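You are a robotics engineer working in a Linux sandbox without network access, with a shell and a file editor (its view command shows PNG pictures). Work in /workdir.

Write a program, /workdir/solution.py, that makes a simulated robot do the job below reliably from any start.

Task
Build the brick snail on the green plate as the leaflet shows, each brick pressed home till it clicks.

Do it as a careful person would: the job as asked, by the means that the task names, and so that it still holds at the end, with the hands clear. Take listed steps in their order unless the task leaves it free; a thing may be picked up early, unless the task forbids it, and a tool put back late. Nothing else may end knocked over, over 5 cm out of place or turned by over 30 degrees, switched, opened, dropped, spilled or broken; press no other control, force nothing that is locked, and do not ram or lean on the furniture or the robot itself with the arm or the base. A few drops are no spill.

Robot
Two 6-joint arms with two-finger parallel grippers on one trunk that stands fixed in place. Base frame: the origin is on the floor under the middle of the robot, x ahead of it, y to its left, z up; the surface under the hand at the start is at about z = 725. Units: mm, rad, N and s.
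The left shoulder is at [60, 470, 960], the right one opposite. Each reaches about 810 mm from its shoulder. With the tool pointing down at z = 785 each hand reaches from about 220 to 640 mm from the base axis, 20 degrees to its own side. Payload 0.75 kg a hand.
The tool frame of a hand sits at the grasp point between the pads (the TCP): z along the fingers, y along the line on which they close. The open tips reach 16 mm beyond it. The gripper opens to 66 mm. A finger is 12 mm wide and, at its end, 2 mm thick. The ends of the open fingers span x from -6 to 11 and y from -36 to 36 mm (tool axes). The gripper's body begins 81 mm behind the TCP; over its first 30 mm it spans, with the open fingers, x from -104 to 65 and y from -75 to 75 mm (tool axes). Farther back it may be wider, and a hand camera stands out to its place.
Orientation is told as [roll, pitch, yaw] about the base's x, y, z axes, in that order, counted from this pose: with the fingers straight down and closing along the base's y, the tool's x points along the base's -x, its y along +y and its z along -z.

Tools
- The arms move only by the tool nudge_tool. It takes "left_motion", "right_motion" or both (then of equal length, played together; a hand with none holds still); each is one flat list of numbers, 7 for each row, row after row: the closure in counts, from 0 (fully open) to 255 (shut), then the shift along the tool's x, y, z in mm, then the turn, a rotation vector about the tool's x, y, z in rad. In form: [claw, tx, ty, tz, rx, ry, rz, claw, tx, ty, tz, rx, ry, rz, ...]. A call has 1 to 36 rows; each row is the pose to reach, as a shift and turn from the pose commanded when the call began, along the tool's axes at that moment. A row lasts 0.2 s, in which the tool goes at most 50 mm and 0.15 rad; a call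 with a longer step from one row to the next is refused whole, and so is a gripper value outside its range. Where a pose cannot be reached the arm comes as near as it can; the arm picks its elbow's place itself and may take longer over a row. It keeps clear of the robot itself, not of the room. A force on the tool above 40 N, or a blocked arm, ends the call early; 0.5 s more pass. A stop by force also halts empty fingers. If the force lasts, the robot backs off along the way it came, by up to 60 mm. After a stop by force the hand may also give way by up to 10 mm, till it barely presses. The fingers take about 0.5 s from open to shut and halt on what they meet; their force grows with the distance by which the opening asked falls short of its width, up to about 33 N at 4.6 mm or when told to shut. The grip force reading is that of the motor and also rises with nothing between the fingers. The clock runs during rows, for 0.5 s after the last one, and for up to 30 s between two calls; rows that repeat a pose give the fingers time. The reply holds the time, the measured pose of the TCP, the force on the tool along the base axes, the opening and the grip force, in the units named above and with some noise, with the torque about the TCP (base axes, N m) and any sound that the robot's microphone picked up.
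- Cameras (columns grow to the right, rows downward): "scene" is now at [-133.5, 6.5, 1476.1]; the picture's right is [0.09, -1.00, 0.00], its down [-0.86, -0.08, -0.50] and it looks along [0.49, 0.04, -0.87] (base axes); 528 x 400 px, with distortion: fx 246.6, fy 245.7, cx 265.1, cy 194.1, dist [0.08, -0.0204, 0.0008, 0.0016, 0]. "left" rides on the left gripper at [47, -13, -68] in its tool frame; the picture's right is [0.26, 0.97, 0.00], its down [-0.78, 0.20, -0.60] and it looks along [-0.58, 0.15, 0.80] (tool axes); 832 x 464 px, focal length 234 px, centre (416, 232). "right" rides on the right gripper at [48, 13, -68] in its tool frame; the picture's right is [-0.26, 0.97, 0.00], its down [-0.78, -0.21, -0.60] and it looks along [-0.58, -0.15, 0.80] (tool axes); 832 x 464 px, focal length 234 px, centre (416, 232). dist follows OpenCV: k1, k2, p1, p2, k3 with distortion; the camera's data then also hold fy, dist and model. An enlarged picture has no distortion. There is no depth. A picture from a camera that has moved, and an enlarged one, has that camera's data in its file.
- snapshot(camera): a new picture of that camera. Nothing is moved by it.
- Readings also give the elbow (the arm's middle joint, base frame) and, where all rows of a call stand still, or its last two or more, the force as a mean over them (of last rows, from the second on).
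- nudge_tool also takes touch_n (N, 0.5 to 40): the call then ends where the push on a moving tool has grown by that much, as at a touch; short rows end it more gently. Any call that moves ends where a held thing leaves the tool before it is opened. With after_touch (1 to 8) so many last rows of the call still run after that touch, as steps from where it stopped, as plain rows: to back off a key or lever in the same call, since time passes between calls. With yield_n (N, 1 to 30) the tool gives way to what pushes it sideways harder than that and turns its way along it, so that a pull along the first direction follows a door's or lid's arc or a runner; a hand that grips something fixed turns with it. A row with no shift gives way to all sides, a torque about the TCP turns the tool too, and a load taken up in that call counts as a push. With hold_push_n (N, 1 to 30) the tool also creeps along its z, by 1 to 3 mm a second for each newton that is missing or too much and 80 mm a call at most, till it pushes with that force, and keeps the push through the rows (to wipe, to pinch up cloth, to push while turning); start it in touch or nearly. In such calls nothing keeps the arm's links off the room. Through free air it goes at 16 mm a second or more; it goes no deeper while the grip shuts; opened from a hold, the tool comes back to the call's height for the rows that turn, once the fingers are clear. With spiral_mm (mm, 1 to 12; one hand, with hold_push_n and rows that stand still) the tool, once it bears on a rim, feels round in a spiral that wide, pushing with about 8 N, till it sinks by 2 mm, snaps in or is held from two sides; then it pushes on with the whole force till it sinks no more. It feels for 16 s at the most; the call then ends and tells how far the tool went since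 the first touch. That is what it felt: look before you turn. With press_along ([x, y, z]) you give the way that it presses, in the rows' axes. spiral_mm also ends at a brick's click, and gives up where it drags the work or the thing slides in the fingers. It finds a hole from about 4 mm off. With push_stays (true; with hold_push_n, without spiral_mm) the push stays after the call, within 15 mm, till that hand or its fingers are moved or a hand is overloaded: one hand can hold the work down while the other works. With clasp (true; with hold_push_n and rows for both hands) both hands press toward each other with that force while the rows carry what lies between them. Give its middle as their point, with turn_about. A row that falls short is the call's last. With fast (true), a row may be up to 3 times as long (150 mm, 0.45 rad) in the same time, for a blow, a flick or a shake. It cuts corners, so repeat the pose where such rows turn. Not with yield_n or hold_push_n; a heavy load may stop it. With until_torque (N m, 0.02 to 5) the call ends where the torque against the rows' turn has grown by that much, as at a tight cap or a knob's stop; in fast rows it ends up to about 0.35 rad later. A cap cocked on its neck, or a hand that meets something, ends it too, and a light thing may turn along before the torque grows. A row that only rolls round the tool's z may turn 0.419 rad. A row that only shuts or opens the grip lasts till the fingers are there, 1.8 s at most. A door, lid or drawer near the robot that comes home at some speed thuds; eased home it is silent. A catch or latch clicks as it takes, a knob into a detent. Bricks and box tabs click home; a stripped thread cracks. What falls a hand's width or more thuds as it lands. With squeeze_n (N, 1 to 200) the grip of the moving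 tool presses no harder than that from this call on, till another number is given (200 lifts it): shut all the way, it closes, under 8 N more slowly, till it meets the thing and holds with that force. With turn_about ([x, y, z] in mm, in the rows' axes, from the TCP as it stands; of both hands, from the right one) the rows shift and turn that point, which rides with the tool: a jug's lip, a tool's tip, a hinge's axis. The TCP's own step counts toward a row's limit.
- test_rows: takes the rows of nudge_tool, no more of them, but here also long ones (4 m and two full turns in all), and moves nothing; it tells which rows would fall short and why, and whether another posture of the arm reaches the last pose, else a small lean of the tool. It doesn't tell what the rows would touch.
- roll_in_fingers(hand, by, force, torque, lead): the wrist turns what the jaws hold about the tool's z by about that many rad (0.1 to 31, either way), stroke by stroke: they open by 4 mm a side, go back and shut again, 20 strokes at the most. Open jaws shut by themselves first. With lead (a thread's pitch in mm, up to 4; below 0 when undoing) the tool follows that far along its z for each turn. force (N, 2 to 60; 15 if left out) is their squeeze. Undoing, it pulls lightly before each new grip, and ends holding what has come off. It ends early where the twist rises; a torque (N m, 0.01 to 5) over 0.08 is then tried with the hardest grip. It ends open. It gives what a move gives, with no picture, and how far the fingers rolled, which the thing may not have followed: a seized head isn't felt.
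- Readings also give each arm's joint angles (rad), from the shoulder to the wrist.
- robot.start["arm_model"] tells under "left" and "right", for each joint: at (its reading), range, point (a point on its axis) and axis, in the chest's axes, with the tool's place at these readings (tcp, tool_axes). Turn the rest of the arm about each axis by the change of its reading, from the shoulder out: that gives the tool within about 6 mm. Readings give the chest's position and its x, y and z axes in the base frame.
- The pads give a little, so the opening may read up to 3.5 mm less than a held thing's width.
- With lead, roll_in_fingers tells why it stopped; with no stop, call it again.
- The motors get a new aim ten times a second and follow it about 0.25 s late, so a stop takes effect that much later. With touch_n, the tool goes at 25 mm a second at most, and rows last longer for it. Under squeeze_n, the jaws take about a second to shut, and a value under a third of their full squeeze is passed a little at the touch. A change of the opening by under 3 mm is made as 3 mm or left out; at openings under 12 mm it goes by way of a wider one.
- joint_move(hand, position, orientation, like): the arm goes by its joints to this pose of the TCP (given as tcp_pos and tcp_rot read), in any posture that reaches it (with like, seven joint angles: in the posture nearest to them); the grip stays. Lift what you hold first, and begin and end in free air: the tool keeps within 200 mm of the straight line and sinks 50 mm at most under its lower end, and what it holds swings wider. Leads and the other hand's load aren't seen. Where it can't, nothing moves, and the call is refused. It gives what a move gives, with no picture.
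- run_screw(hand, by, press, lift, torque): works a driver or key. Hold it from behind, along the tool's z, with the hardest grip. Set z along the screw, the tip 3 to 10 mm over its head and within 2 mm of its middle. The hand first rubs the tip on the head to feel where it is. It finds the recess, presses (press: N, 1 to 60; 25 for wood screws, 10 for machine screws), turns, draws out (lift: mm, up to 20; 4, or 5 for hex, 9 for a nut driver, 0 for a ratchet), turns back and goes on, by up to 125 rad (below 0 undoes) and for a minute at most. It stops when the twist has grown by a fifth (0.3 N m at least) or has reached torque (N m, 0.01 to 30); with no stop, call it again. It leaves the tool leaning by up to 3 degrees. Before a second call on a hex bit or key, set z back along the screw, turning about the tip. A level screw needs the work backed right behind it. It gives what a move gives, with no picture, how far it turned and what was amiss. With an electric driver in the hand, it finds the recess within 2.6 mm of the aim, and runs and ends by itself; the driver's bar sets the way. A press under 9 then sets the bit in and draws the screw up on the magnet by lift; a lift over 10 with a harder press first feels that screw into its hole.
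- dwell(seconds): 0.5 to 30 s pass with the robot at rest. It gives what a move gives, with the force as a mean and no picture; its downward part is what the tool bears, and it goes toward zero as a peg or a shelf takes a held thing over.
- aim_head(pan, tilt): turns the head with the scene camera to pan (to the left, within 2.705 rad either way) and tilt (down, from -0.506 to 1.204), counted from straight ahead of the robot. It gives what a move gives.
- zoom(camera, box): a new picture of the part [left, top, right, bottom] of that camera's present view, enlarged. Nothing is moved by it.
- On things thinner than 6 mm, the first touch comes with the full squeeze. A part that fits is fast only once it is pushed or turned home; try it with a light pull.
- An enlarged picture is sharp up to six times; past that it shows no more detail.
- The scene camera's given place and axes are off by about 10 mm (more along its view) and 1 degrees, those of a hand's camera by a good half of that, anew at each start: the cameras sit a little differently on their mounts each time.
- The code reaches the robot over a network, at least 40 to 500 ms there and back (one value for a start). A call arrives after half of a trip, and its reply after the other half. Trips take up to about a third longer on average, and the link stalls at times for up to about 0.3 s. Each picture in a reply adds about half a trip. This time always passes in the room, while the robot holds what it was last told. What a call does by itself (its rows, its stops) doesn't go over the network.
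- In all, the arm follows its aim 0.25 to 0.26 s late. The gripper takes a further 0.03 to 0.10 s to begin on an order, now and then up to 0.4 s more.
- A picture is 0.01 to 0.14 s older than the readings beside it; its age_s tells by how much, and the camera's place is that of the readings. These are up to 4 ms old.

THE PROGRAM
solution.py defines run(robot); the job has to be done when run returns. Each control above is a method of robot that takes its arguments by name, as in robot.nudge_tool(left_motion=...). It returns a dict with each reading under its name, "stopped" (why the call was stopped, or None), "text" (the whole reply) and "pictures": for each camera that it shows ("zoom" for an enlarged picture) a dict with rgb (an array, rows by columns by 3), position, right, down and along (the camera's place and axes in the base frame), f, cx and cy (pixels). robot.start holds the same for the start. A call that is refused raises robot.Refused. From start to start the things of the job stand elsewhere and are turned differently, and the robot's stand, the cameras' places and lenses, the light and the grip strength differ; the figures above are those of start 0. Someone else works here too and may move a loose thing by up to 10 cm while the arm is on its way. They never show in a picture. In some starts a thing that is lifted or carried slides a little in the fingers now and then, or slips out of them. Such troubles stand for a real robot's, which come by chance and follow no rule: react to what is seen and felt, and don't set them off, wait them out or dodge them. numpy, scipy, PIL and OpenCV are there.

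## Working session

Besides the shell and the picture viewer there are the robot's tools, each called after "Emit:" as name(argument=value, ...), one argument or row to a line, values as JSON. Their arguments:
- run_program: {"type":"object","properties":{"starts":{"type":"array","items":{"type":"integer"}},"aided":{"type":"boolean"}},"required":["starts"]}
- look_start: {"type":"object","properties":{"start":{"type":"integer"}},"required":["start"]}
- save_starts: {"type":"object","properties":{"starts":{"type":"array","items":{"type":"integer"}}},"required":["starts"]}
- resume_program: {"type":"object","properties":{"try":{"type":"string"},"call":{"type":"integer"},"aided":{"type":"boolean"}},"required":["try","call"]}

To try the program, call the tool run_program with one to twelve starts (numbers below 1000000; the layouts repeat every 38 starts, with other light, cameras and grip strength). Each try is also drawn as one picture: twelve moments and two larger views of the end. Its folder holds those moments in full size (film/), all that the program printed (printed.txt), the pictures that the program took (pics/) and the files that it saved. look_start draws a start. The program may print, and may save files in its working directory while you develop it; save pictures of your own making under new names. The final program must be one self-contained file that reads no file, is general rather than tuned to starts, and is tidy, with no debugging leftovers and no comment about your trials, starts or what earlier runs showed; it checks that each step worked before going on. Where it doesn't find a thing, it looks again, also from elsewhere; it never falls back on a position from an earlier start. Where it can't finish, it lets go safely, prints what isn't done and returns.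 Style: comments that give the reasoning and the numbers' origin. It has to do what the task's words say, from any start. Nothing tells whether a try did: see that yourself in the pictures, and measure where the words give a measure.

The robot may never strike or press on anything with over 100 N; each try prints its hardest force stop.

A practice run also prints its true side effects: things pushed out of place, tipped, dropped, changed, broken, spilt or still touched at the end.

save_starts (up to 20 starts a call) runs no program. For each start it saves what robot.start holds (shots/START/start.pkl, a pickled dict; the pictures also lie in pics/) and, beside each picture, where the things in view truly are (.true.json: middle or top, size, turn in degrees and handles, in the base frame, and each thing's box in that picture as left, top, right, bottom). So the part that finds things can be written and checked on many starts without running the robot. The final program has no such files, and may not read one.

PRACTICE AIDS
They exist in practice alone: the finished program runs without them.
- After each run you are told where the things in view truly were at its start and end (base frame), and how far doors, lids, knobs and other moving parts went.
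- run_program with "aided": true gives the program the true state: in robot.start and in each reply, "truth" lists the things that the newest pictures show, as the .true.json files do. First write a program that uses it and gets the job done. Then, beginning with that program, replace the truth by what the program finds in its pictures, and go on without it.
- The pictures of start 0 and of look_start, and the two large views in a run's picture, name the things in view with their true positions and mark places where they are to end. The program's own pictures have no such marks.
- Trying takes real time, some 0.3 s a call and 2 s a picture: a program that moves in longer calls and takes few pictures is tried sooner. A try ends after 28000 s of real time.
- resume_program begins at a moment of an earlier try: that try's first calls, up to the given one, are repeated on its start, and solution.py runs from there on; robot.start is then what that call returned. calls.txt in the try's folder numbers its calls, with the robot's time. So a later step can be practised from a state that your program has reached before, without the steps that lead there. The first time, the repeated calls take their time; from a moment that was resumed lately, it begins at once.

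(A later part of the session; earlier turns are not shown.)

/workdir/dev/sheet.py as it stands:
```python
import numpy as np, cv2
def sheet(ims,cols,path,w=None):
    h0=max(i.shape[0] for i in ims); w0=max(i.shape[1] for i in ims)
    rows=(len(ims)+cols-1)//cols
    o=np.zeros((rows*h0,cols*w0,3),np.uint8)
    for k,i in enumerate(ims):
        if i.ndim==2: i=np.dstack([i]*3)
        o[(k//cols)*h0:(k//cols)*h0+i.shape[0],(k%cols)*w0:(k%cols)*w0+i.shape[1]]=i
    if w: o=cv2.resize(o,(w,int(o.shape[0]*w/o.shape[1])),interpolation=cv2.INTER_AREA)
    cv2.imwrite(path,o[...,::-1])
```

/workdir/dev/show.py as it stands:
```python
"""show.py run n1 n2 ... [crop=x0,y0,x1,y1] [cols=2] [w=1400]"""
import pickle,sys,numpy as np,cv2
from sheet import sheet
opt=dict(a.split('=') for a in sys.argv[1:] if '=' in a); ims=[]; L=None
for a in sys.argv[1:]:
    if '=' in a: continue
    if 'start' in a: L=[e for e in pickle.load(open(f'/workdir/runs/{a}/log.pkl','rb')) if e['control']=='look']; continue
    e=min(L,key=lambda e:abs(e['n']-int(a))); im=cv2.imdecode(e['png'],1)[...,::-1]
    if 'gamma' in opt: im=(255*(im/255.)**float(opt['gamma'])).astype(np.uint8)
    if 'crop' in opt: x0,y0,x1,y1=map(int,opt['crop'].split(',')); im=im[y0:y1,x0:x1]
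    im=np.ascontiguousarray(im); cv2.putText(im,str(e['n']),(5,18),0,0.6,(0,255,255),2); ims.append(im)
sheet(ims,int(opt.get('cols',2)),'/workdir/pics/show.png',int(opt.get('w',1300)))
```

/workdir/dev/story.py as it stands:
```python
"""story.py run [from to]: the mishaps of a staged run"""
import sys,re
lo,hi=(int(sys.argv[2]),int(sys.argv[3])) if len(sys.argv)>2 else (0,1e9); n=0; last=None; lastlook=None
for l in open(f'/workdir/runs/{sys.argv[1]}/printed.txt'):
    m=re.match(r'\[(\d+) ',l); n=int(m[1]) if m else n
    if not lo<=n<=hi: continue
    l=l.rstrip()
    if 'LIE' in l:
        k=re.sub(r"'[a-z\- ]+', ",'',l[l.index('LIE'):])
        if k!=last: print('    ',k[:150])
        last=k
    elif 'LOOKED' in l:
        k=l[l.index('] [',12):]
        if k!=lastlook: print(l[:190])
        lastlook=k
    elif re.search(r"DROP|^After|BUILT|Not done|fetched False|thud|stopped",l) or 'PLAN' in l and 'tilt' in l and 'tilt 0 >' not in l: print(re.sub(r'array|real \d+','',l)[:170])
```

Emit:
run_program(
  starts=[1,3,5,7,9,11,13,15],
  aided=true,
)

```text
start 1: the program ran to its end; ended at 921 s after 559 calls; force stops 0; side effects: none; picture: runs/020_start1/film.png
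truly, at the start (base frame, mm): green base plate middle [312.0, -26.0, 730.0], turned -24.0 degrees; yellow two-by-four brick middle [289.0, -239.0, 742.0], turned -90.0 degrees; yellow two-by-four brick middle [409.0, 371.0, 737.0], turned -45.0 degrees; red two-by-four brick middle [311.0, 379.0, 737.0], turned -23.0 degrees; orange two-by-two sloped brick middle [346.0, -292.0, 742.0], turned -93.0 degrees; orange two-by-two sloped brick middle [482.0, 285.0, 737.0], turned -42.0 degrees; red two-by-two building tile middle [352.0, -225.0, 733.0], turned -92.0 degrees; yellow two-by-two brick middle [301.0, 177.0, 742.0], turned 92.0 degrees; yellow two-by-two brick middle [284.0, -319.0, 742.0], turned 87.0 degrees; black round brick middle [283.0, 220.0, 742.0], turned -149.0 degrees; black round brick middle [250.0, 356.0, 737.0], turned -140.0 degrees; white brick tray middle [314.0, 209.0, 732.0], turned -92.0 degrees; grey brick tray middle [360.0, -265.0, 732.0], turned -93.0 degrees; brick snail leaflet middle [716.0, -72.0, 858.0], turned -86.0 degrees
truly, at the end (base frame, mm): green base plate middle [312.0, -27.0, 730.0], turned -25.0 degrees; yellow two-by-four brick middle [341.0, -40.0, 743.0], turned -25.0 degrees; yellow two-by-four brick middle [283.0, -13.0, 743.0], turned -25.0 degrees; red two-by-four brick middle [326.0, -33.0, 762.0], turned -25.0 degrees; orange two-by-two sloped brick middle [341.0, -40.0, 781.0], turned -25.0 degrees; orange two-by-two sloped brick middle [312.0, -27.0, 781.0], turned 155.0 degrees; red two-by-two building tile middle [326.0, -33.0, 792.0], turned 65.0 degrees; yellow two-by-two brick middle [268.0, -6.0, 782.0], turned -25.0 degrees; yellow two-by-two brick middle [268.0, -6.0, 762.0], turned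 65.0 degrees; black round brick middle [258.0, -10.0, 801.0], turned 90.0 degrees; black round brick middle [264.0, 4.0, 801.0], turned 99.0 degrees; grey brick tray middle [360.0, -265.0, 732.0], turned -93.0 degrees; white brick tray middle [314.0, 210.0, 732.0], turned -92.0 degrees
 [ 0.23 -0.25  1.97 -0.29  0.01  0.  ] 6.1 14.4
[551 907s]   LANDED True
[552 909s] TEXT ['heard: click']
[552 909s]      push 13 [ 0.92 -1.12 -0.26 -0.35 -0.16  0.  ] 11.4 14.4
[553 910s]      push 3 [ 1.01 -1.07 -0.26 -0.35 -0.16  0.  ] 6.0 14.4
[557 915s]   inspect 0.76 0.72 -0.0658582523355733
[557 915s] BUILT 10 home 10
The snail is built.
[558 920s] END real 1607 ALL TEN RIGHT
                                                                                                                                                                                                                                                                                                                                                                                                                                                                                                                                                                                                                                                                                                                                                                                                                                                                                                                                                                                                                                                                                                                                                                                                                                                                                                                                                                                                                                                                                                                                                                                                                                                                                                                                                                                              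                                                                                                                                                                                                                                                                                                                                                                                      ALL TEN RIGHT

start 3: the program ran to its end; ended at 1591 s after 1168 calls; force stops 0; side effects: none; picture: runs/020_start3/film.png
truly, at the start (base frame, mm): green base plate middle [404.0, 14.0, 730.0], turned 154.0 degrees; yellow two-by-four brick middle [317.0, -196.0, 742.0], turned -85.0 degrees; yellow two-by-four brick middle [428.0, 313.0, 742.0], turned 10.0 degrees; red two-by-four brick middle [324.0, 421.0, 737.0], turned -17.0 degrees; orange two-by-two sloped brick middle [379.0, -243.0, 742.0], turned -88.0 degrees; orange two-by-two sloped brick middle [451.0, 211.0, 742.0], turned -96.0 degrees; red two-by-two building tile middle [379.0, -176.0, 733.0], turned -87.0 degrees; yellow two-by-two brick middle [382.0, 216.0, 742.0], turned 89.0 degrees; yellow two-by-two brick middle [319.0, -276.0, 742.0], turned 92.0 degrees; black round brick middle [485.0, 288.0, 742.0], turned -140.0 degrees; black round brick middle [348.0, 310.0, 742.0], turned 8.0 degrees; grey brick tray middle [390.0, -216.0, 732.0], turned -88.0 degrees; white brick tray middle [396.0, 248.0, 732.0], turned -95.0 degrees; brick snail leaflet middle [749.0, 29.0, 858.0], turned -83.0 degrees
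truly, at the end (base frame, mm): green base plate middle [427.0, -27.0, 730.0], turned 156.0 degrees; yellow two-by-four brick middle [398.0, -14.0, 743.0], turned 156.0 degrees; yellow two-by-four brick middle [456.0, -40.0, 743.0], turned 156.0 degrees; red two-by-four brick middle [442.0, -34.0, 762.0], turned -24.0 degrees; orange two-by-two sloped brick middle [427.0, -27.0, 781.0], turned 156.0 degrees; orange two-by-two sloped brick middle [456.0, -40.0, 782.0], turned -24.0 degrees; red two-by-two building tile middle [442.0, -33.0, 792.0], turned -114.0 degrees; yellow two-by-two brick middle [383.0, -7.0, 762.0], turned -24.0 degrees; yellow two-by-two brick middle [180.0, -50.0, 737.0], turned -20.0 degrees; black round brick middle [485.0, 288.0, 742.0], turned -140.0 degrees; black round brick middle [348.0, 310.0, 742.0], turned 8.0 degrees; white brick tray middle [396.0, 248.0, 732.0], turned -95.0 degrees; grey brick tray middle [390.0, -210.0, 732.0], turned -89.0 degrees
[1166 1580s] PLAN none square yellow [('square', 'yellow', [182.0, -386.0, 751.0], 0.59), ('square', 'yellow', [297.0, 234.0, 727.0], 0.13)]
After 7 bricks: none is to be had
Not done: yellow square, black round, black round
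[1167 1591s] END real 2775 WRONG [('yellow two-by-two', 48, 0), ('black', 56, -8), ('black', 56, 8)]
                                                                                                                                                                                                                                                                                                                                                                                                                                                                                                                                                                                                                                                                                                                                                                                                                                                                                                                                                                                                                                                                                                                                                                                                                                                                                                                                                                                                                                                                                                                                                                                                                                                                                                                                                                                                                                                                                                                                                                                                                                                                                                                                                                                    WRONG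 [('yellow two-by-two', 48, 0), ('black', 56, -8), ('black', 56, 8)]

start 5: the program ran to its end; ended at 1362 s after 1135 calls; force stops 1, the hardest at 40 N; side effects: none; picture: runs/020_start5/film.png
truly, at the start (base frame, mm): green base plate middle [429.0, -43.0, 730.0], turned -15.0 degrees; yellow two-by-four brick middle [293.0, -219.0, 742.0], turned -101.0 degrees; yellow two-by-four brick middle [392.0, 272.0, 742.0], turned -88.0 degrees; red two-by-four brick middle [322.0, 394.0, 737.0], turned 49.0 degrees; orange two-by-two sloped brick middle [338.0, -282.0, 742.0], turned -105.0 degrees; orange two-by-two sloped brick middle [543.0, 184.0, 737.0], turned 77.0 degrees; red two-by-two building tile middle [357.0, -218.0, 733.0], turned -103.0 degrees; yellow two-by-two brick middle [387.0, 191.0, 742.0], turned 93.0 degrees; yellow two-by-two brick middle [272.0, -297.0, 742.0], turned 75.0 degrees; black round brick middle [344.0, 237.0, 742.0], turned -88.0 degrees; black round brick middle [425.0, 372.0, 737.0], turned -99.0 degrees; grey brick tray middle [357.0, -259.0, 732.0], turned -105.0 degrees; white brick tray middle [398.0, 223.0, 732.0], turned -91.0 degrees
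truly, at the end (base frame, mm): green base plate middle [428.0, -49.0, 730.0], turned -14.0 degrees; yellow two-by-four brick middle [459.0, -57.0, 743.0], turned 166.0 degrees; yellow two-by-four brick middle [397.0, -42.0, 743.0], turned -14.0 degrees; red two-by-four brick middle [443.0, -53.0, 762.0], turned 166.0 degrees; orange two-by-two sloped brick middle [459.0, -57.0, 782.0], turned -14.0 degrees; orange two-by-two sloped brick middle [428.0, -49.0, 782.0], turned 166.0 degrees; red two-by-two building tile middle [336.0, -169.0, 733.0], turned 0.0 degrees; yellow two-by-two brick middle [386.0, 191.0, 742.0], turned 93.0 degrees; yellow two-by-two brick middle [306.0, -252.0, 742.0], turned 76.0 degrees; black round brick middle [343.0, 237.0, 742.0], turned -88.0 degrees; black round brick middle [425.0, 372.0, 737.0], turned -99.0 degrees; white brick tray middle [398.0, 224.0, 732.0], turned -91.0 degrees; grey brick tray middle [393.0, -217.0, 732.0], turned -103.0 degrees
icks: it doesn't get to the plate
Not done: red tile, yellow square, yellow square, black round, black round
[1134 1362s] END real 2333 WRONG [('red two-by-two', -16, 0), ('yellow two-by-two', 48, 0), ('yellow two-by-two', 48, 0), ('black', 56, -8), ('black', 56, 8)]
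                                                                                                                                                                                                                                                                                                                                                                                                                                                                                                                                                                                                                                                                                                                                                                                                                                                                                                                                                                                                                                                                                                                                                                                                                                                                                                                                                                                                                                                                                                                                                                                                                                                                                                                                                                                                                                                                                                                                                                                                                                                                                                                                                                                    WRONG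 [('red two-by-two', -16, 0), ('yellow two-by-two', 48, 0), ('yellow two-by-two', 48, 0), ('black', 56, -8), ('black', 56, 8)]

start 7: the program ran to its end; ended at 1445 s after 895 calls; force stops 0; side effects: none; picture: runs/020_start7/film.png
truly, at the start (base frame, mm): green base plate middle [344.0, -78.0, 730.0], turned -177.0 degrees; yellow two-by-four brick middle [279.0, -249.0, 742.0], turned -81.0 degrees; yellow two-by-four brick middle [455.0, 202.0, 742.0], turned 89.0 degrees; red two-by-four brick middle [400.0, 366.0, 737.0], turned 4.0 degrees; orange two-by-two sloped brick middle [344.0, -292.0, 742.0], turned -84.0 degrees; orange two-by-two sloped brick middle [540.0, 195.0, 737.0], turned 147.0 degrees; red two-by-two building tile middle [339.0, -225.0, 733.0], turned -83.0 degrees; yellow two-by-two brick middle [380.0, 172.0, 742.0], turned 91.0 degrees; yellow two-by-two brick middle [287.0, -329.0, 742.0], turned 96.0 degrees; black round brick middle [332.0, 281.0, 742.0], turned -42.0 degrees; black round brick middle [320.0, 347.0, 737.0], turned -162.0 degrees; white brick tray middle [393.0, 204.0, 732.0], turned -93.0 degrees; grey brick tray middle [353.0, -264.0, 732.0], turned -84.0 degrees; brick snail leaflet middle [724.0, -64.0, 858.0], turned -94.0 degrees
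truly, at the end (base frame, mm): green base plate middle [336.0, -83.0, 730.0], turned 180.0 degrees; yellow two-by-four brick middle [304.0, -83.0, 743.0], turned 0.0 degrees; yellow two-by-four brick middle [368.0, -84.0, 743.0], turned 0.0 degrees; red two-by-four brick middle [320.0, -83.0, 762.0], turned 180.0 degrees; orange two-by-two sloped brick middle [304.0, -83.0, 782.0], turned 180.0 degrees; orange two-by-two sloped brick middle [336.0, -83.0, 782.0], turned 0.0 degrees; red two-by-two building tile middle [320.0, -83.0, 792.0], turned 0.0 degrees; yellow two-by-two brick middle [384.0, -84.0, 782.0], turned -90.0 degrees; yellow two-by-two brick middle [384.0, -84.0, 762.0], turned 90.0 degrees; black round brick middle [392.0, -76.0, 801.0], turned 47.0 degrees; black round brick middle [392.0, -92.0, 801.0], turned -73.0 degrees; grey brick tray middle [358.0, -263.0, 732.0], turned -84.0 degrees; white brick tray middle [393.0, 204.0, 732.0], turned -93.0 degrees
 -0.2   0.68 -0.12  0.11 -0.  ] 6.5 14.5
[883 1427s]   LANDED True
[884 1428s] TEXT ['heard: click']
[884 1428s]      push 13 [-0.33 -0.61 -0.76 -0.3   0.28  0.  ] 12.1 14.5
[885 1429s]      push 3 [-0.33 -0.71 -0.76 -0.3   0.28  0.  ] 4.5 14.5
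[889 1433s]   inspect 0.79 0.78 0.15118905020025863
[889 1433s] BUILT 10 home 10
The snail is built.
[894 1444s] END real 2536 ALL TEN RIGHT
                                                                                                                                                                                                                                                                                                                                                                                                                                                                                                                                                                                                                                                                                                                                                                                                                                                                                                                                                                                                                                                                                                                                                                                                                                                                                                                                                                                                                                                                                                                                                                                                                                                                                                                                                                                                                                                                                                                                                                                                                                                                                                                                                                                    ALL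 TEN RIGHT

start 9: the program ran to its end; ended at 364 s after 226 calls; force stops 0; side effects: none; picture: runs/020_start9/film.png
truly, at the start (base frame, mm): green base plate middle [436.0, 107.0, 730.0], turned -32.0 degrees; yellow two-by-four brick middle [314.0, -158.0, 742.0], turned -80.0 degrees; yellow two-by-four brick middle [434.0, 343.0, 742.0], turned -172.0 degrees; red two-by-four brick middle [349.0, 482.0, 737.0], turned 165.0 degrees; orange two-by-two sloped brick middle [380.0, -199.0, 742.0], turned -83.0 degrees; orange two-by-two sloped brick middle [487.0, 253.0, 742.0], turned 75.0 degrees; red two-by-two building tile middle [374.0, -132.0, 733.0], turned -81.0 degrees; yellow two-by-two brick middle [389.0, 282.0, 742.0], turned 94.0 degrees; yellow two-by-two brick middle [324.0, -237.0, 742.0], turned 97.0 degrees; black round brick middle [272.0, 445.0, 737.0], turned -17.0 degrees; black round brick middle [366.0, 367.0, 742.0], turned 65.0 degrees; white brick tray middle [400.0, 315.0, 732.0], turned -90.0 degrees; grey brick tray middle [389.0, -171.0, 732.0], turned -83.0 degrees; brick snail leaflet middle [743.0, 14.0, 858.0], turned -105.0 degrees
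truly, at the end (base frame, mm): green base plate middle [436.0, 107.0, 730.0], turned -32.0 degrees; yellow two-by-four brick middle [409.0, 124.0, 743.0], turned 148.0 degrees; yellow two-by-four brick middle [463.0, 90.0, 743.0], turned 148.0 degrees; red two-by-four brick middle [371.0, 224.0, 746.0], turned 175.0 degrees; orange two-by-two sloped brick middle [380.0, -199.0, 742.0], turned -83.0 degrees; orange two-by-two sloped brick middle [487.0, 253.0, 742.0], turned 75.0 degrees; red two-by-two building tile middle [374.0, -132.0, 733.0], turned -81.0 degrees; yellow two-by-two brick middle [389.0, 283.0, 742.0], turned 94.0 degrees; yellow two-by-two brick middle [324.0, -237.0, 742.0], turned 97.0 degrees; black round brick middle [272.0, 445.0, 737.0], turned -17.0 degrees; black round brick middle [366.0, 367.0, 742.0], turned 65.0 degrees; white brick tray middle [400.0, 315.0, 732.0], turned -90.0 degrees; grey brick tray middle [389.0, -171.0, 732.0], turned -83.0 degrees
2 WRONG [('red two-by-four', -16, 0), ('orange', -32, 0), ('orange', 0, 0), ('red two-by-two', -16, 0), ('yellow two-by-two', 48, 0), ('yellow two-by-two', 48, 0), ('black', 56, -8), ('black', 56, 8)]
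                                                                                                                                                                                                                                                                                                                                                                                                                                                                                                                                                                                                                                                                                                                                                                                                                                                                                                                                                                                                                                                                                                                                                                                                                                                                                                                                                                                                                                                                                                                                                                                                                                                                                                                                                                                                                                                                                                                                                                                                                                                                                                                                                                                    WRONG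 [('red two-by-four', -16, 0), ('orange', -32, 0), ('orange', 0, 0), ('red two-by-two', -16, 0), ('yellow two-by-two', 48, 0), ('yellow two-by-two', 48, 0), ('black', 56, -8), ('black', 56, 8)]

start 11: the program ran to its end; ended at 1002 s after 633 calls; force stops 0; side effects: none; picture: runs/020_start11/film.png
truly, at the start (base frame, mm): green base plate middle [340.0, -4.0, 730.0], turned -113.0 degrees; yellow two-by-four brick middle [330.0, -254.0, 742.0], turned -84.0 degrees; yellow two-by-four brick middle [388.0, 249.0, 742.0], turned -51.0 degrees; red two-by-four brick middle [473.0, 202.0, 742.0], turned 82.0 degrees; orange two-by-two sloped brick middle [392.0, -300.0, 742.0], turned -87.0 degrees; orange two-by-two sloped brick middle [545.0, 169.0, 737.0], turned -28.0 degrees; red two-by-two building tile middle [391.0, -233.0, 733.0], turned -86.0 degrees; yellow two-by-two brick middle [389.0, 182.0, 742.0], turned 94.0 degrees; yellow two-by-two brick middle [333.0, -334.0, 742.0], turned 93.0 degrees; black round brick middle [329.0, 266.0, 742.0], turned 43.0 degrees; black round brick middle [279.0, 361.0, 737.0], turned 160.0 degrees; grey brick tray middle [403.0, -272.0, 732.0], turned -87.0 degrees; white brick tray middle [400.0, 215.0, 732.0], turned -90.0 degrees
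truly, at the end (base frame, mm): green base plate middle [341.0, -9.0, 730.0], turned -112.0 degrees; yellow two-by-four brick middle [329.0, -39.0, 743.0], turned -112.0 degrees; yellow two-by-four brick middle [352.0, 21.0, 743.0], turned -112.0 degrees; red two-by-four brick middle [335.0, -24.0, 762.0], turned -112.0 degrees; orange two-by-two sloped brick middle [340.0, -9.0, 782.0], turned 68.0 degrees; orange two-by-two sloped brick middle [329.0, -39.0, 782.0], turned -112.0 degrees; red two-by-two building tile middle [334.0, -24.0, 792.0], turned -22.0 degrees; yellow two-by-two brick middle [358.0, 36.0, 762.0], turned 158.0 degrees; yellow two-by-two brick middle [358.0, 36.0, 782.0], turned 158.0 degrees; black round brick middle [354.0, 46.0, 801.0], turned 22.0 degrees; black round brick middle [369.0, 40.0, 801.0], turned 139.0 degrees; grey brick tray middle [403.0, -261.0, 732.0], turned -88.0 degrees; white brick tray middle [403.0, 213.0, 732.0], turned -90.0 degrees
 [-0.78 -1.4   2.53  0.14  0.06 -0.  ] 5.6 14.4
[625 990s]   LANDED True
[626 991s] TEXT ['heard: click']
[626 991s]      push 13 [-0.8  -1.79 -0.75  0.25 -0.06 -0.  ] 10.5 14.4
[627 993s]      push 3 [-0.12 -1.16 -0.82  0.54 -0.34 -0.  ] 0.9 14.4
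[631 997s]   inspect 0.69 0.74 0.2046184304205525
[631 997s] BUILT 10 home 10
The snail is built.
[632 1001s] END real 1771 ALL TEN RIGHT
                                                                                                                                                                                                                                                                                                                                                                                                                                                                                                                                                                                                                                                                                                                                                                                                                                                                                                                                                                                                                                                                                                                                                                                                                                                                                                                                                                                                                                                                                                                                                                                                                                                                                                                                                                                                                                                                                                                                                                                                                                                                                                                                                                                    ALL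 TEN RIGHT

start 13: the program ran to its end; ended at 4859 s after 2117 calls; force stops 0; side effects: none; picture: runs/020_start13/film.png
truly, at the start (base frame, mm): green base plate middle [382.0, -19.0, 730.0], turned -49.0 degrees; yellow two-by-four brick middle [256.0, -219.0, 742.0], turned -101.0 degrees; yellow two-by-four brick middle [361.0, 371.0, 737.0], turned -29.0 degrees; red two-by-four brick middle [405.0, 262.0, 742.0], turned 93.0 degrees; orange two-by-two sloped brick middle [302.0, -281.0, 742.0], turned -104.0 degrees; orange two-by-two sloped brick middle [388.0, 140.0, 742.0], turned -169.0 degrees; red two-by-two building tile middle [320.0, -217.0, 733.0], turned -102.0 degrees; yellow two-by-two brick middle [339.0, 182.0, 742.0], turned 94.0 degrees; yellow two-by-two brick middle [236.0, -297.0, 742.0], turned 76.0 degrees; black round brick middle [343.0, 227.0, 742.0], turned 165.0 degrees; black round brick middle [261.0, 207.0, 742.0], turned -155.0 degrees; grey brick tray middle [320.0, -258.0, 732.0], turned -104.0 degrees; white brick tray middle [350.0, 215.0, 732.0], turned -90.0 degrees
truly, at the end (base frame, mm): green base plate middle [387.0, -23.0, 730.0], turned -49.0 degrees; yellow two-by-four brick middle [409.0, -47.0, 743.0], turned -49.0 degrees; yellow two-by-four brick middle [366.0, 1.0, 743.0], turned -49.0 degrees; red two-by-four brick middle [398.0, -35.0, 762.0], turned 131.0 degrees; orange two-by-two sloped brick middle [408.0, -47.0, 782.0], turned -49.0 degrees; orange two-by-two sloped brick middle [387.0, -23.0, 782.0], turned 131.0 degrees; red two-by-two building tile middle [398.0, -35.0, 792.0], turned -139.0 degrees; yellow two-by-two brick middle [315.0, 82.0, 741.0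], turned -129.0 degrees; yellow two-by-two brick middle [356.0, 13.0, 762.0], turned 41.0 degrees; black round brick middle [343.0, 227.0, 742.0], turned 165.0 degrees; black round brick middle [261.0, 207.0, 742.0], turned -155.0 degrees; grey brick tray middle [320.0, -258.0, 732.0], turned -104.0 degrees; white brick tray middle [350.0, 216.0, 732.0], turned -90.0 degrees
0), ('yellow two-by-two ', [315, 82, 741], 90), ('yellow two-by-two ', [356, 13, 762], 0)]
[2115 4850s]   fetched False 66.0 0.58 
After 7 bricks: it doesn't get to the plate
Not done: yellow square, black round, black round
[2116 4858s] END real 6890 WRONG [('yellow two-by-two', 48, 0), ('black', 56, -8), ('black', 56, 8)]
                                                                                                                                                                                                                                                                                                                                                                                                                                                                                                                                                                                                                                                                                                                                                                                                                                                                                                                                                                                                                                                                                                                                                                                                                                                                                                                                                                                                                                                                                                                                                                                                                                                                                                                                                               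                                                                                                                                                                                                                                                                                                                                                                                                                     WRONG [('yellow two-by-two', 48, 0), ('black', 56, -8), ('black', 56, 8)]

start 15: the program ran to its end; ended at 1567 s after 1006 calls; force stops 0; side effects: none; picture: runs/020_start15/film.png
truly, at the start (base frame, mm): green base plate middle [436.0, 79.0, 730.0], turned 0.0 degrees; yellow two-by-four brick middle [314.0, -164.0, 742.0], turned -74.0 degrees; yellow two-by-four brick middle [374.0, 477.0, 737.0], turned 38.0 degrees; red two-by-four brick middle [446.0, 372.0, 742.0], turned 16.0 degrees; orange two-by-two sloped brick middle [384.0, -199.0, 742.0], turned -77.0 degrees; orange two-by-two sloped brick middle [537.0, 385.0, 737.0], turned 86.0 degrees; red two-by-two building tile middle [371.0, -133.0, 733.0], turned -76.0 degrees; yellow two-by-two brick middle [389.0, 282.0, 742.0], turned 94.0 degrees; yellow two-by-two brick middle [331.0, -242.0, 742.0], turned 102.0 degrees; black round brick middle [418.0, 321.0, 742.0], turned -102.0 degrees; black round brick middle [284.0, 482.0, 737.0], turned 141.0 degrees; grey brick tray middle [390.0, -170.0, 732.0], turned -77.0 degrees; white brick tray middle [400.0, 315.0, 732.0], turned -90.0 degrees
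truly, at the end (base frame, mm): green base plate middle [437.0, 75.0, 730.0], turned 1.0 degrees; yellow two-by-four brick middle [405.0, 74.0, 743.0], turned -179.0 degrees; yellow two-by-four brick middle [469.0, 75.0, 743.0], turned -179.0 degrees; red two-by-four brick middle [453.0, 75.0, 762.0], turned 1.0 degrees; orange two-by-two sloped brick middle [437.0, 75.0, 782.0], turned -179.0 degrees; orange two-by-two sloped brick middle [469.0, 76.0, 782.0], turned 1.0 degrees; red two-by-two building tile middle [453.0, 75.0, 792.0], turned -89.0 degrees; yellow two-by-two brick middle [389.0, 74.0, 762.0], turned -89.0 degrees; yellow two-by-two brick middle [389.0, 74.0, 782.0], turned -89.0 degrees; black round brick middle [381.0, 82.0, 801.0], turned 172.0 degrees; black round brick middle [381.0, 66.0, 801.0], turned -179.0 degrees; white brick tray middle [400.0, 314.0, 732.0], turned -90.0 degrees; grey brick tray middle [390.0, -170.0, 732.0], turned -77.0 degrees
7s] TEXT ['heard: click']
[998 1557s]      push 13 [ 0.74 -0.31 -0.47 -0.32 -0.35 -0.  ] 10.8 14.2
[999 1558s]      push 3 [ 0.79 -0.21 -0.37 -0.33 -0.23 -0.  ] 8.9 14.2
[1000 1559s]      push 3 [ 1.13 -0.57 -0.26 -0.44 -0.35 -0.  ] 0.0 14.2
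[1004 1563s]   inspect 0.77 0.74 0.09278246378472943
[1004 1563s] BUILT 10 home 10
The snail is built.
[1005 1567s] END real 2728 ALL TEN RIGHT
                                                                                                                                                                                                                                                                                                                                                                                                                                                                                                                                                                                                                                                                                                                                                                                                                                                                                                                                                                                                                                                                                                                                                                                                                                                                                                                                                                                                                                                                                                                                                                                                                                                                                                                                                                                                                                                                                                                                                                                                                                                                                                                                                                                    ALL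 TEN RIGHT
```

```bash
cd /workdir; grep -h "BLIND\|SEEK" runs/020_*/printed.txt | cut -c1-100 | head -50; for s in 3 9; do echo "--- $s"; python3 dev/story.py 020_start$s | cut -c1-200 | tail -32; done
```

```text
[7 8s] BLIND [302.9 -29.4 735.1   1.1   0.  156.6]
[9 17s] SEEK None
[11 20s] SEEK [299.7 -15.  716.   -0.9   0.7 150.2]
[150 239s] BLIND [328.7 -43.  735.3   1.4   0.8 156.7]
[152 254s] SEEK [313.6 -16.4 730.3   1.4   0.5 150.6]
[7 8s] BLIND [332.7  -3.3 708.3   0.8  -0.4  67.7]
[9 15s] SEEK None
[11 18s] SEEK [340.1  -7.4 730.2  -1.9   1.8  69.4]
[328 387s] BLIND [394.  -20.3 711.4   1.7   1.9 131.8]
[330 405s] SEEK [398.6 -15.  725.5   0.3  -0.4 132.1]
[657 1051s] BLIND [393.  -22.  711.9   1.7   1.9 131.7]
[659 1072s] SEEK [398.7 -17.4 725.4   0.   -0.4 132.1]
[703 1164s] BLIND [392.8 -21.9 712.1   1.6   1.9 131.8]
[705 1187s] SEEK [398.7 -17.6 725.4   0.1  -0.4 132.1]
[970 1875s] BLIND [392.8 -21.9 712.1   1.6   1.9 131.8]
[972 1899s] SEEK [399.2 -16.8 725.1   0.   -0.6 132.1]
[1016 1993s] BLIND [392.9 -21.9 712.    1.6   1.9 131.8]
[1018 2016s] SEEK [399.2 -16.7 725.   -0.   -0.6 132. ]
[1105 2226s] BLIND [393.  -22.  711.9   1.6   1.9 131.7]
[1107 2250s] SEEK [399.3 -16.7 725.1  -0.   -0.6 132.1]
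[1193 2458s] BLIND [392.8 -21.9 712.1   1.7   1.9 131.8]
[1195 2479s] SEEK [399.5 -16.9 725.1  -0.1  -0.6 132. ]
[1432 3103s] BLIND [392.8 -21.9 712.1   1.6   1.9 131.8]
[1434 3124s] SEEK [399.8 -16.6 725.2  -0.   -0.6 132. ]
[1605 3545s] BLIND [392.9 -22.  712.    1.6   1.9 131.8]
[1607 3570s] SEEK [399.9 -16.6 725.   -0.1  -0.6 132. ]
[1778 3985s] BLIND [392.9 -22.  712.1   1.6   1.9 131.7]
[1780 4003s] SEEK [399.7 -16.7 725.2  -0.1  -0.6 132. ]
[1901 4298s] BLIND [392.9 -21.9 712.    1.6   1.9 131.7]
[1903 4313s] SEEK [399.9 -19.6 725.   -0.3  -0.1 132.1]
[1945 4400s] BLIND [392.8 -21.9 712.1   1.6   1.9 131.8]
[1947 4422s] SEEK [399.9 -19.6 725.   -0.3  -0.1 132.1]
[7 6s] BLIND [442.9  85.7 733.2   0.2  -0.5   0.2]
[9 11s] SEEK [431.3  72.4 723.4  -1.3  -0.7   2. ]
[426 500s] BLIND [453.4  90.5 737.4   0.2   0.5 179.8]
[428 510s] SEEK [ 446.8   82.   725.4    0.8    0.5 -178.7]
[560 694s] BLIND [ 452.1   84.1  739.3   -0.5   -0.6 -178.2]
[562 706s] SEEK [ 445.3   77.   725.2    0.3    1.2 -176.6]
[583 756s] BLIND [ 452.2   84.2  739.1   -0.5   -0.6 -178.2]
[585 767s] SEEK [ 445.1   76.6  725.1    0.1    1.1 -176.6]
[655 953s] BLIND [ 452.2   84.2  739.1   -0.6   -0.6 -178.2]
[657 961s] SEEK [ 444.9   76.6  725.5    0.2    1.  -176.5]
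[737 1143s] BLIND [ 452.3   84.1  739.1   -0.5   -0.6 -178.2]
[739 1154s] SEEK [ 444.9   76.4  724.8    0.1    0.9 -176.6]
[789 1287s] BLIND [ 452.3   84.2  739.    -0.5   -0.6 -178.2]
[791 1299s] SEEK [ 445.2   76.4  725.1    0.1    0.9 -176.5]
[172 220s] BLIND [409.6  16.  727.7   1.1  -2.1 154.4]
[174 234s] SEEK [413.3  14.3 723.3  -2.5   0.7 154.3]
[890 1224s] BLIND [430.2 -26.4 729.2   2.1  -0.9 155.3]
[892 1243s] SEEK [435.7 -27.6 725.1  -0.3  -0.1 155.6]
--- 3
[587 804s] PLAN square yellow right cost 55.4 at [380.  78. 761.] lean [39. -9.] yaw 82 spot (([ 403., -240.,  744.]), 'tilt 141 > 61', ([ 0., 40.])) 
After 6 bricks: the hand doesn't get to the brick
     LIE [([384, 11, 743], 0), ([442, -16, 743], 0), ([384, 49, 752], 140), ([319, -273, 742], 0)]
[621 878s] LOOKED [403.  50. 730.] [('sqy', 391, 52, 761, 0.58, 'tilt 140'), ('sqy', 320, -271, 726, 0.77, 'tilt 0'), ('sqy', 297, 236, 727, 0.15, 'tilt 0'), ('sqy', 519, -604, 728, 0.16, 't
[624 886s] PLAN square yellow right cost 56.8 at [391.  52. 761.] lean [39. -9.] yaw 83 spot (([ 403., -240.,  744.]), 'tilt 140 > 60', ([ 0., 40.])) 
After 6 bricks: the hand doesn't get to the brick
     LIE [([399, -12, 743], 0), ([457, -39, 743], 0), ([397, 27, 752], 140), ([319, -273, 742], 0)]
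[657 954s] LOOKED [412.  29. 730.] [('sqy', 403, 31, 760, 0.59, 'tilt 139'), ('sqy', 320, -271, 727, 0.78, 'tilt 0'), ('sqy', 299, 254, 727, 0.16, 'tilt 0'), ('loy', 296, 183, 728, 0.12, 'ti
[659 960s] PLAN square yellow right cost 58.2 at [403.  31. 760.] lean [20. -6.] yaw 87 spot (([ 404., -240.,  746.]), 'tilt 139 > 79', ([ 0., 40.])) 
[685 995s] LOOKED [ 404. -240.  730.] [('sqy', 326, -272, 729, 0.9, 'tilt 0'), ('sqy', 405, -238, 745, 0.78, 'tilt 91'), ('sqy', 299, 254, 727, 0.16, 'tilt 0'), ('loy', 296, 183, 728, 0.12, 
     LIE [([398, -14, 743], 0), ([456, -40, 743], 0), ([386, -240, 746], 90), ([319, -273, 742], 0)]
[687 995s] PLAN square yellow right cost 12.0 at [ 405. -238.  745.] lean [  1. -40.] yaw 1 spot (([ 367., -195.,  733.]), 'tilt 91 > 11', ([ 0., 40.])) 
[746 1069s] BUILT 7 home 7
[762 1094s] DROP land square [383. -23. 825.] row 3 of 4
[763 1099s] TEXT ['heard: thud']
After 7 bricks: the brick has left the fingers
     LIE [([398, -14, 743], 0), ([456, -40, 743], 0), ([383, -7, 762], 0), ([180, -50, 737], 180)]
[788 1168s] LOOKED [ 519. -599.  730.] [('sqy', 519, -599, 727, 0.16, 'tilt 0')]
[799 1195s] LOOKED [230.   0. 730.] [('sqy', 179, -48, 729, 0.66, 'tilt 0'), ('sqy', 519, -599, 727, 0.16, 'tilt 0')]
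After 7 bricks: none is to be had
     LIE [([398, -14, 743], 0), ([456, -40, 743], 0), ([383, -7, 762], 0)]
[911 1317s] LOOKED [ 524. -603.  730.] [('loy', 300, 240, 727, 0.1, 'tilt 0'), ('loy', 524, -603, 728, 0.14, 'tilt 0'), ('loy', 298, 189, 728, 0.12, 'tilt 0')]
     LIE [([398, -14, 743], 0), ([456, -40, 743], 0), ([383, -7, 762], 0), ([180, -50, 737], 180)]
[928 1358s] LOOKED [230.   0. 730.] [('sqy', 179, -48, 729, 0.65, 'tilt 0'), ('loy', 300, 240, 727, 0.1, 'tilt 0'), ('loy', 524, -603, 728, 0.14, 'tilt 0'), ('loy', 298, 189, 728, 0.12, 'til
After 7 bricks: none is to be had
[1034 1442s] LOOKED [ 520. -598.  730.] [('sqy', 520, -598, 728, 0.16, 'tilt 0'), ('sqy', 295, 171, 728, 0.12, 'tilt 0')]
[1049 1482s] LOOKED [230.   0. 730.] [('sqy', 179, -49, 729, 0.64, 'tilt 0'), ('sqy', 520, -598, 728, 0.16, 'tilt 0'), ('sqy', 295, 171, 728, 0.12, 'tilt 0')]
After 7 bricks: none is to be had
[1155 1567s] LOOKED [297. 234. 730.] [('sqy', 297, 234, 727, 0.13, 'tilt 0')]
[1160 1580s] LOOKED [ 230. -400.  730.] [('sqy', 182, -386, 751, 0.59, 'tilt 125'), ('sqy', 297, 234, 727, 0.13, 'tilt 0')]
After 7 bricks: none is to be had
Not done: yellow square, black round, black round
--- 9
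[79 99s] BUILT 1 home 1
[88 114s] LOOKED [ 345. -141.  725.] [('loy', 324, -123, 728, 0.8, 'tilt 0'), ('sqy', 420, 302, 727, 0.8, 'tilt 0'), ('sqy', 354, -220, 726, 0.74, 'tilt 0')]
[88 114s]   fetched False 66.0 0.69
[151 189s] BUILT 2 home 2
[163 204s] DROP carry long [390. 205. 812.] row 7 of 11
After 2 bricks: the brick has left the fingers
     LIE [([371, 224, 746], 146), ([374, -132, 733], 0)]
[192 262s] LOOKED [410. 245. 728.] [('lor', 382, 234, 756, 0.81, 'tilt 146'), ('tir', 407, -115, 728, 0.9, 'tilt 0')]
[192 262s]   fetched False 65.6 0.77
After 2 bricks: none is to be had
[202 287s] LOOKED [411. 245. 727.] [('lor', 382, 234, 756, 0.82, 'tilt 147'), ('tir', 407, -115, 728, 0.9, 'tilt 0')]
[202 287s]   fetched False 65.6 0.77
After 2 bricks: none is to be had
[214 325s] LOOKED [408. 244. 727.] [('lor', 382, 234, 756, 0.8, 'tilt 146'), ('tir', 405, -115, 727, 0.9, 'tilt 0')]
[214 325s]   fetched False 65.6 0.75
After 2 bricks: none is to be had
[224 352s] LOOKED [411. 245. 727.] [('lor', 381, 234, 756, 0.82, 'tilt 146'), ('tir', 407, -115, 727, 0.91, 'tilt 0')]
[224 352s]   fetched False 65.6 0.77
After 2 bricks: none is to be had
Not done: red long, orange slope, orange slope, red tile, yellow square, yellow square, black round, black round
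```

```bash
cd /workdir && python3 dev/story.py 020_start5 | cut -c1-170 | sed -n '6,34p'; echo; awk '/BUILT 7/{f=1} f' runs/020_start13/printed.txt | grep -v "sight\|push\|slant\|LIE\|SURVEY\|TEST" | cut -c1-170 | sed -n '1,36p'
```

```text
[190 221s] BUILT 2 home 2
[218 262s] LOOKED [275.  18. 725.] [('lor', 236, -69, 724, 0.86, 'tilt 0'), ('tir', 354, -218, 729, 0.89, 'tilt 0'), ('tir', 721, 43, 728, 0.4, 'tilt 0')]
     LIE [([463, -49, 743], 0), ([401, -34, 743], 0), ([387, 191, 742], 0), ([272, -297, 742], 0)]
[218 262s]   fetched False 65.6 0.82
[261 302s] BUILT 3 home 3
[303 342s] BUILT 4 home 4
[375 420s] BUILT 5 home 5
[389 437s] DROP land tile [452. -54. 860.] row 2 of 3
After 5 bricks: the brick has left the fingers
     LIE [([443, -53, 762], 0), ([466, -61, 834], 1)]
[409 478s]   fetched False 44.9 0.95
[411 478s] PLAN tile red right cost 79.6 at [ 605. -190.  731.] lean [  9. -39.] yaw 13 spot (([ 398., -240.,  747.]), 'tilt 180 > 100', ([ 0., 40.])) 
[440 511s] LOOKED [ 398. -240.  730.] [('tir', 379, -239, 728, 0.86, 'tilt 0'), ('tir', 718, 43, 728, 0.4, 'tilt 0')]
     LIE [([443, -53, 762], 0), ([382, -246, 733], 180)]
[445 516s]   fetched False 44.9 0.93
[447 516s] PLAN tile red right cost 75.0 at [ 381. -241.  736.] lean [  0. -40.] yaw 0 spot (([ 398., -300.,  747.]), 'tilt 180 > 100', ([ 0., 40.])) 
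[476 551s] LOOKED [ 398. -300.  730.] [('tir', 377, -300, 728, 0.87, 'tilt 0'), ('tir', 718, 43, 728, 0.4, 'tilt 0')]
     LIE [([443, -53, 762], 0), ([379, -307, 733], 180)]
[481 556s]   fetched False 44.9 0.92
[483 556s] PLAN tile red right cost 75.5 at [ 379. -303.  735.] lean [  0. -40.] yaw -0 spot (([ 398., -240.,  747.]), 'tilt 180 > 100', ([ 0., 40.])) 
[511 588s] LOOKED [ 398. -240.  730.] [('tir', 378, -240, 728, 0.87, 'tilt 0'), ('tir', 718, 43, 728, 0.4, 'tilt 0')]
     LIE [([443, -53, 762], 0), ([381, -248, 733], 180)]
[516 595s]   fetched False 44.9 0.94
[518 595s] PLAN tile red right cost 75.5 at [ 376. -240.  735.] lean [40. -0.] yaw 90 spot (([ 398., -300.,  747.]), 'tilt 180 > 100', ([ 0., 40.])) 
[546 631s] LOOKED [ 398. -300.  730.] [('tir', 378, -300, 728, 0.87, 'tilt 0'), ('tir', 718, 43, 728, 0.4, 'tilt 0')]
     LIE [([443, -53, 762], 0), ([380, -306, 733], 180)]
[551 637s]   fetched False 44.9 0.90
[553 637s] PLAN tile red right cost 75.1 at [ 379. -302.  736.] lean [  1. -40.] yaw 1 spot (([ 398., -240.,  747.]), 'tilt 180 > 100', ([ 0., 40.])) 
[582 672s] LOOKED [ 398. -240.  730.] [('tir', 379, -239, 728, 0.87, 'tilt 0'), ('tir', 718, 43, 728, 0.4, 'tilt 0')]

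[393 470s] BUILT 7 home 7
[395 476s] PLAN square yellow left cost 5.1 at [300.  76. 727.] lean [-12.   3.] yaw -103 spot None real 894
[397 480s]   spy 0.51 [ 1.  -4.1  3.5  0.   0.   0.3]
[400 482s]   spy 0.55 [-0.7  0.   0.1  0.   0.  -0.1]
[400 482s]   fetched False 44.7 0.89 
[402 482s] PLAN square yellow left cost 74.3 at [304.  76. 750.] lean [-39.   9.] yaw -103 spot (array([402., 187., 749.]), 'tilt 180 > 100', array([-28.,  28.])) real 91
[405 490s]   spy 0.69 [-0.1 -1.2 -0.6 -0.  -0.2  0.2]
[408 493s]   spy 0.90 [-1.2 -0.3 -0.4 -0.3 -0.  -0.2]
[416 500s]   feel 0.90 square [ 0.5  0.2 -0.3  0.3 -0.   0.1]
[416 500s]   fetched True 30.7 0.90 [ 0.5  0.2 -0.3  0.3 -0.   0.1]
[419 507s]   feel 0.90 square [-0.2  0.1  0.1  0.3  0.1  0.2]
[430 519s] LOOKED [402. 187. 730.] [('sqy', 409, 185, 745, 0.75, 'tilt 92'), ('sqy', 724, -283, 728, 0.29, 'tilt 0'), ('loy', 405, -73, 728, 0.24, 'tilt 0')]
[432 519s] PLAN square yellow left cost 13.1 at [409. 185. 745.] lean [ 28. -29.] yaw 44 spot (array([397., 255., 733.]), 'tilt 92 > 12', array([ 0., 40.])) real 975
[434 527s]   spy 0.79 [-1.7  4.  -2.3 -2.  -0.6 -0. ]
[437 530s]   spy 0.84 [ 0.3  0.4  0.7 -0.1  0.   0.1]
[446 538s]   feel 0.87 square [-0.1  1.4 -0.6 -0.   0.   0.2]
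[446 538s]   fetched True 30.7 0.87 [-0.1  1.4 -0.6 -0.   0.   0.2]
[448 542s]   feel 0.87 square [ 0.  -0.   0.  -0.  -0.   0.1]
[455 550s] PLAN square yellow left cost 5.1 at [397. 256. 733.] lean [-12.  -0.] yaw -90 spot None real 1021
[458 556s]   spy 0.53 [ 3.5 -7.3 -2.4  0.   0.  -0.8]
[461 558s]   spy 0.75 [ 1.5 -0.2 -0.7  0.   0.   0.1]
[468 566s]   feel 0.81 square [-1.3 -0.1  1.   0.  -0.4 -0.1]
[468 566s]   fetched True 30.4 0.81 [-1.3 -0.1  1.   0.  -0.4 -0.1]
[468 566s] DROP carry square [341.  16. 842.] row 8 of 9
After 7 bricks: the brick has left the fingers
[469 570s] TRUTH at trouble [('left', array([354.,  30., 840.]), 0.0), ('right', array([ 297., -470., 1005.]), 66.0)]
[478 578s] RESUME Step(kind='square', colour='yellow', x=48, y=0, layer=2, turn=0)
[482 610s]   inspect 0.35 0.61 None
[483 610s]   spy 0.39 [ 4.7  4.9 -0.3  0.1  0.1  0.6]
[491 643s] LOOKED [319.  88. 730.] [('sqy', 319, 88, 728, 0.53, 'tilt 0')]
[494 654s] LOOKED [393. -22. 730.] [('sqy', 319, 88, 728, 0.53, 'tilt 0')]
[496 658s] LOOKED [ 230. -400.  730.] [('sqy', 319, 88, 728, 0.53, 'tilt 0')]
[498 662s] LOOKED [ 230. -200.  730.] [('sqy', 319, 88, 728, 0.53, 'tilt 0')]
[503 676s] LOOKED [230.   0. 730.] [('sqy', 319, 88, 728, 0.53, 'tilt 0')]
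[505 680s] LOOKED [230. 200. 730.] [('sqy', 319, 88, 728, 0.53, 'tilt 0')]
[507 683s] LOOKED [230. 400. 730.] [('sqy', 319, 88, 728, 0.53, 'tilt 0')]
```

```bash
cd /workdir && awk '/\[507 683s\]/{f=1} f' runs/020_start13/printed.txt | grep -v "sight\|push\|slant\|LIE\|SURVEY\|TEST\|LOOKED" | cut -c1-170 | sed -n '1,6p'; cd dev; python3 show.py 020_start13 491 494 503 520 523 020_start3 590 593  020_start9 192 cols=3 w=1700
```

```text
[519 705s] PLAN none square yellow [('square', 'yellow', [319.0, 88.0, 728.0], 0.53)]
[520 709s] PLAN square yellow right cost 7.9 at [319.  88. 728.] lean [10. -6.] yaw 58 spot None real 1288
[522 713s]   spy 0.26 [  1.1 -10.2   5.3   0.    0.   -6.3]
[525 722s]   fetched False 66.0 0.52 
[561 820s] PLAN none square yellow [('square', 'yellow', [319.0, 88.0, 728.0], 0.53)]
[562 824s] PLAN square yellow right cost 7.9 at [319.  88. 728.] lean [10. -6.] yaw 57 spot None real 1476
```

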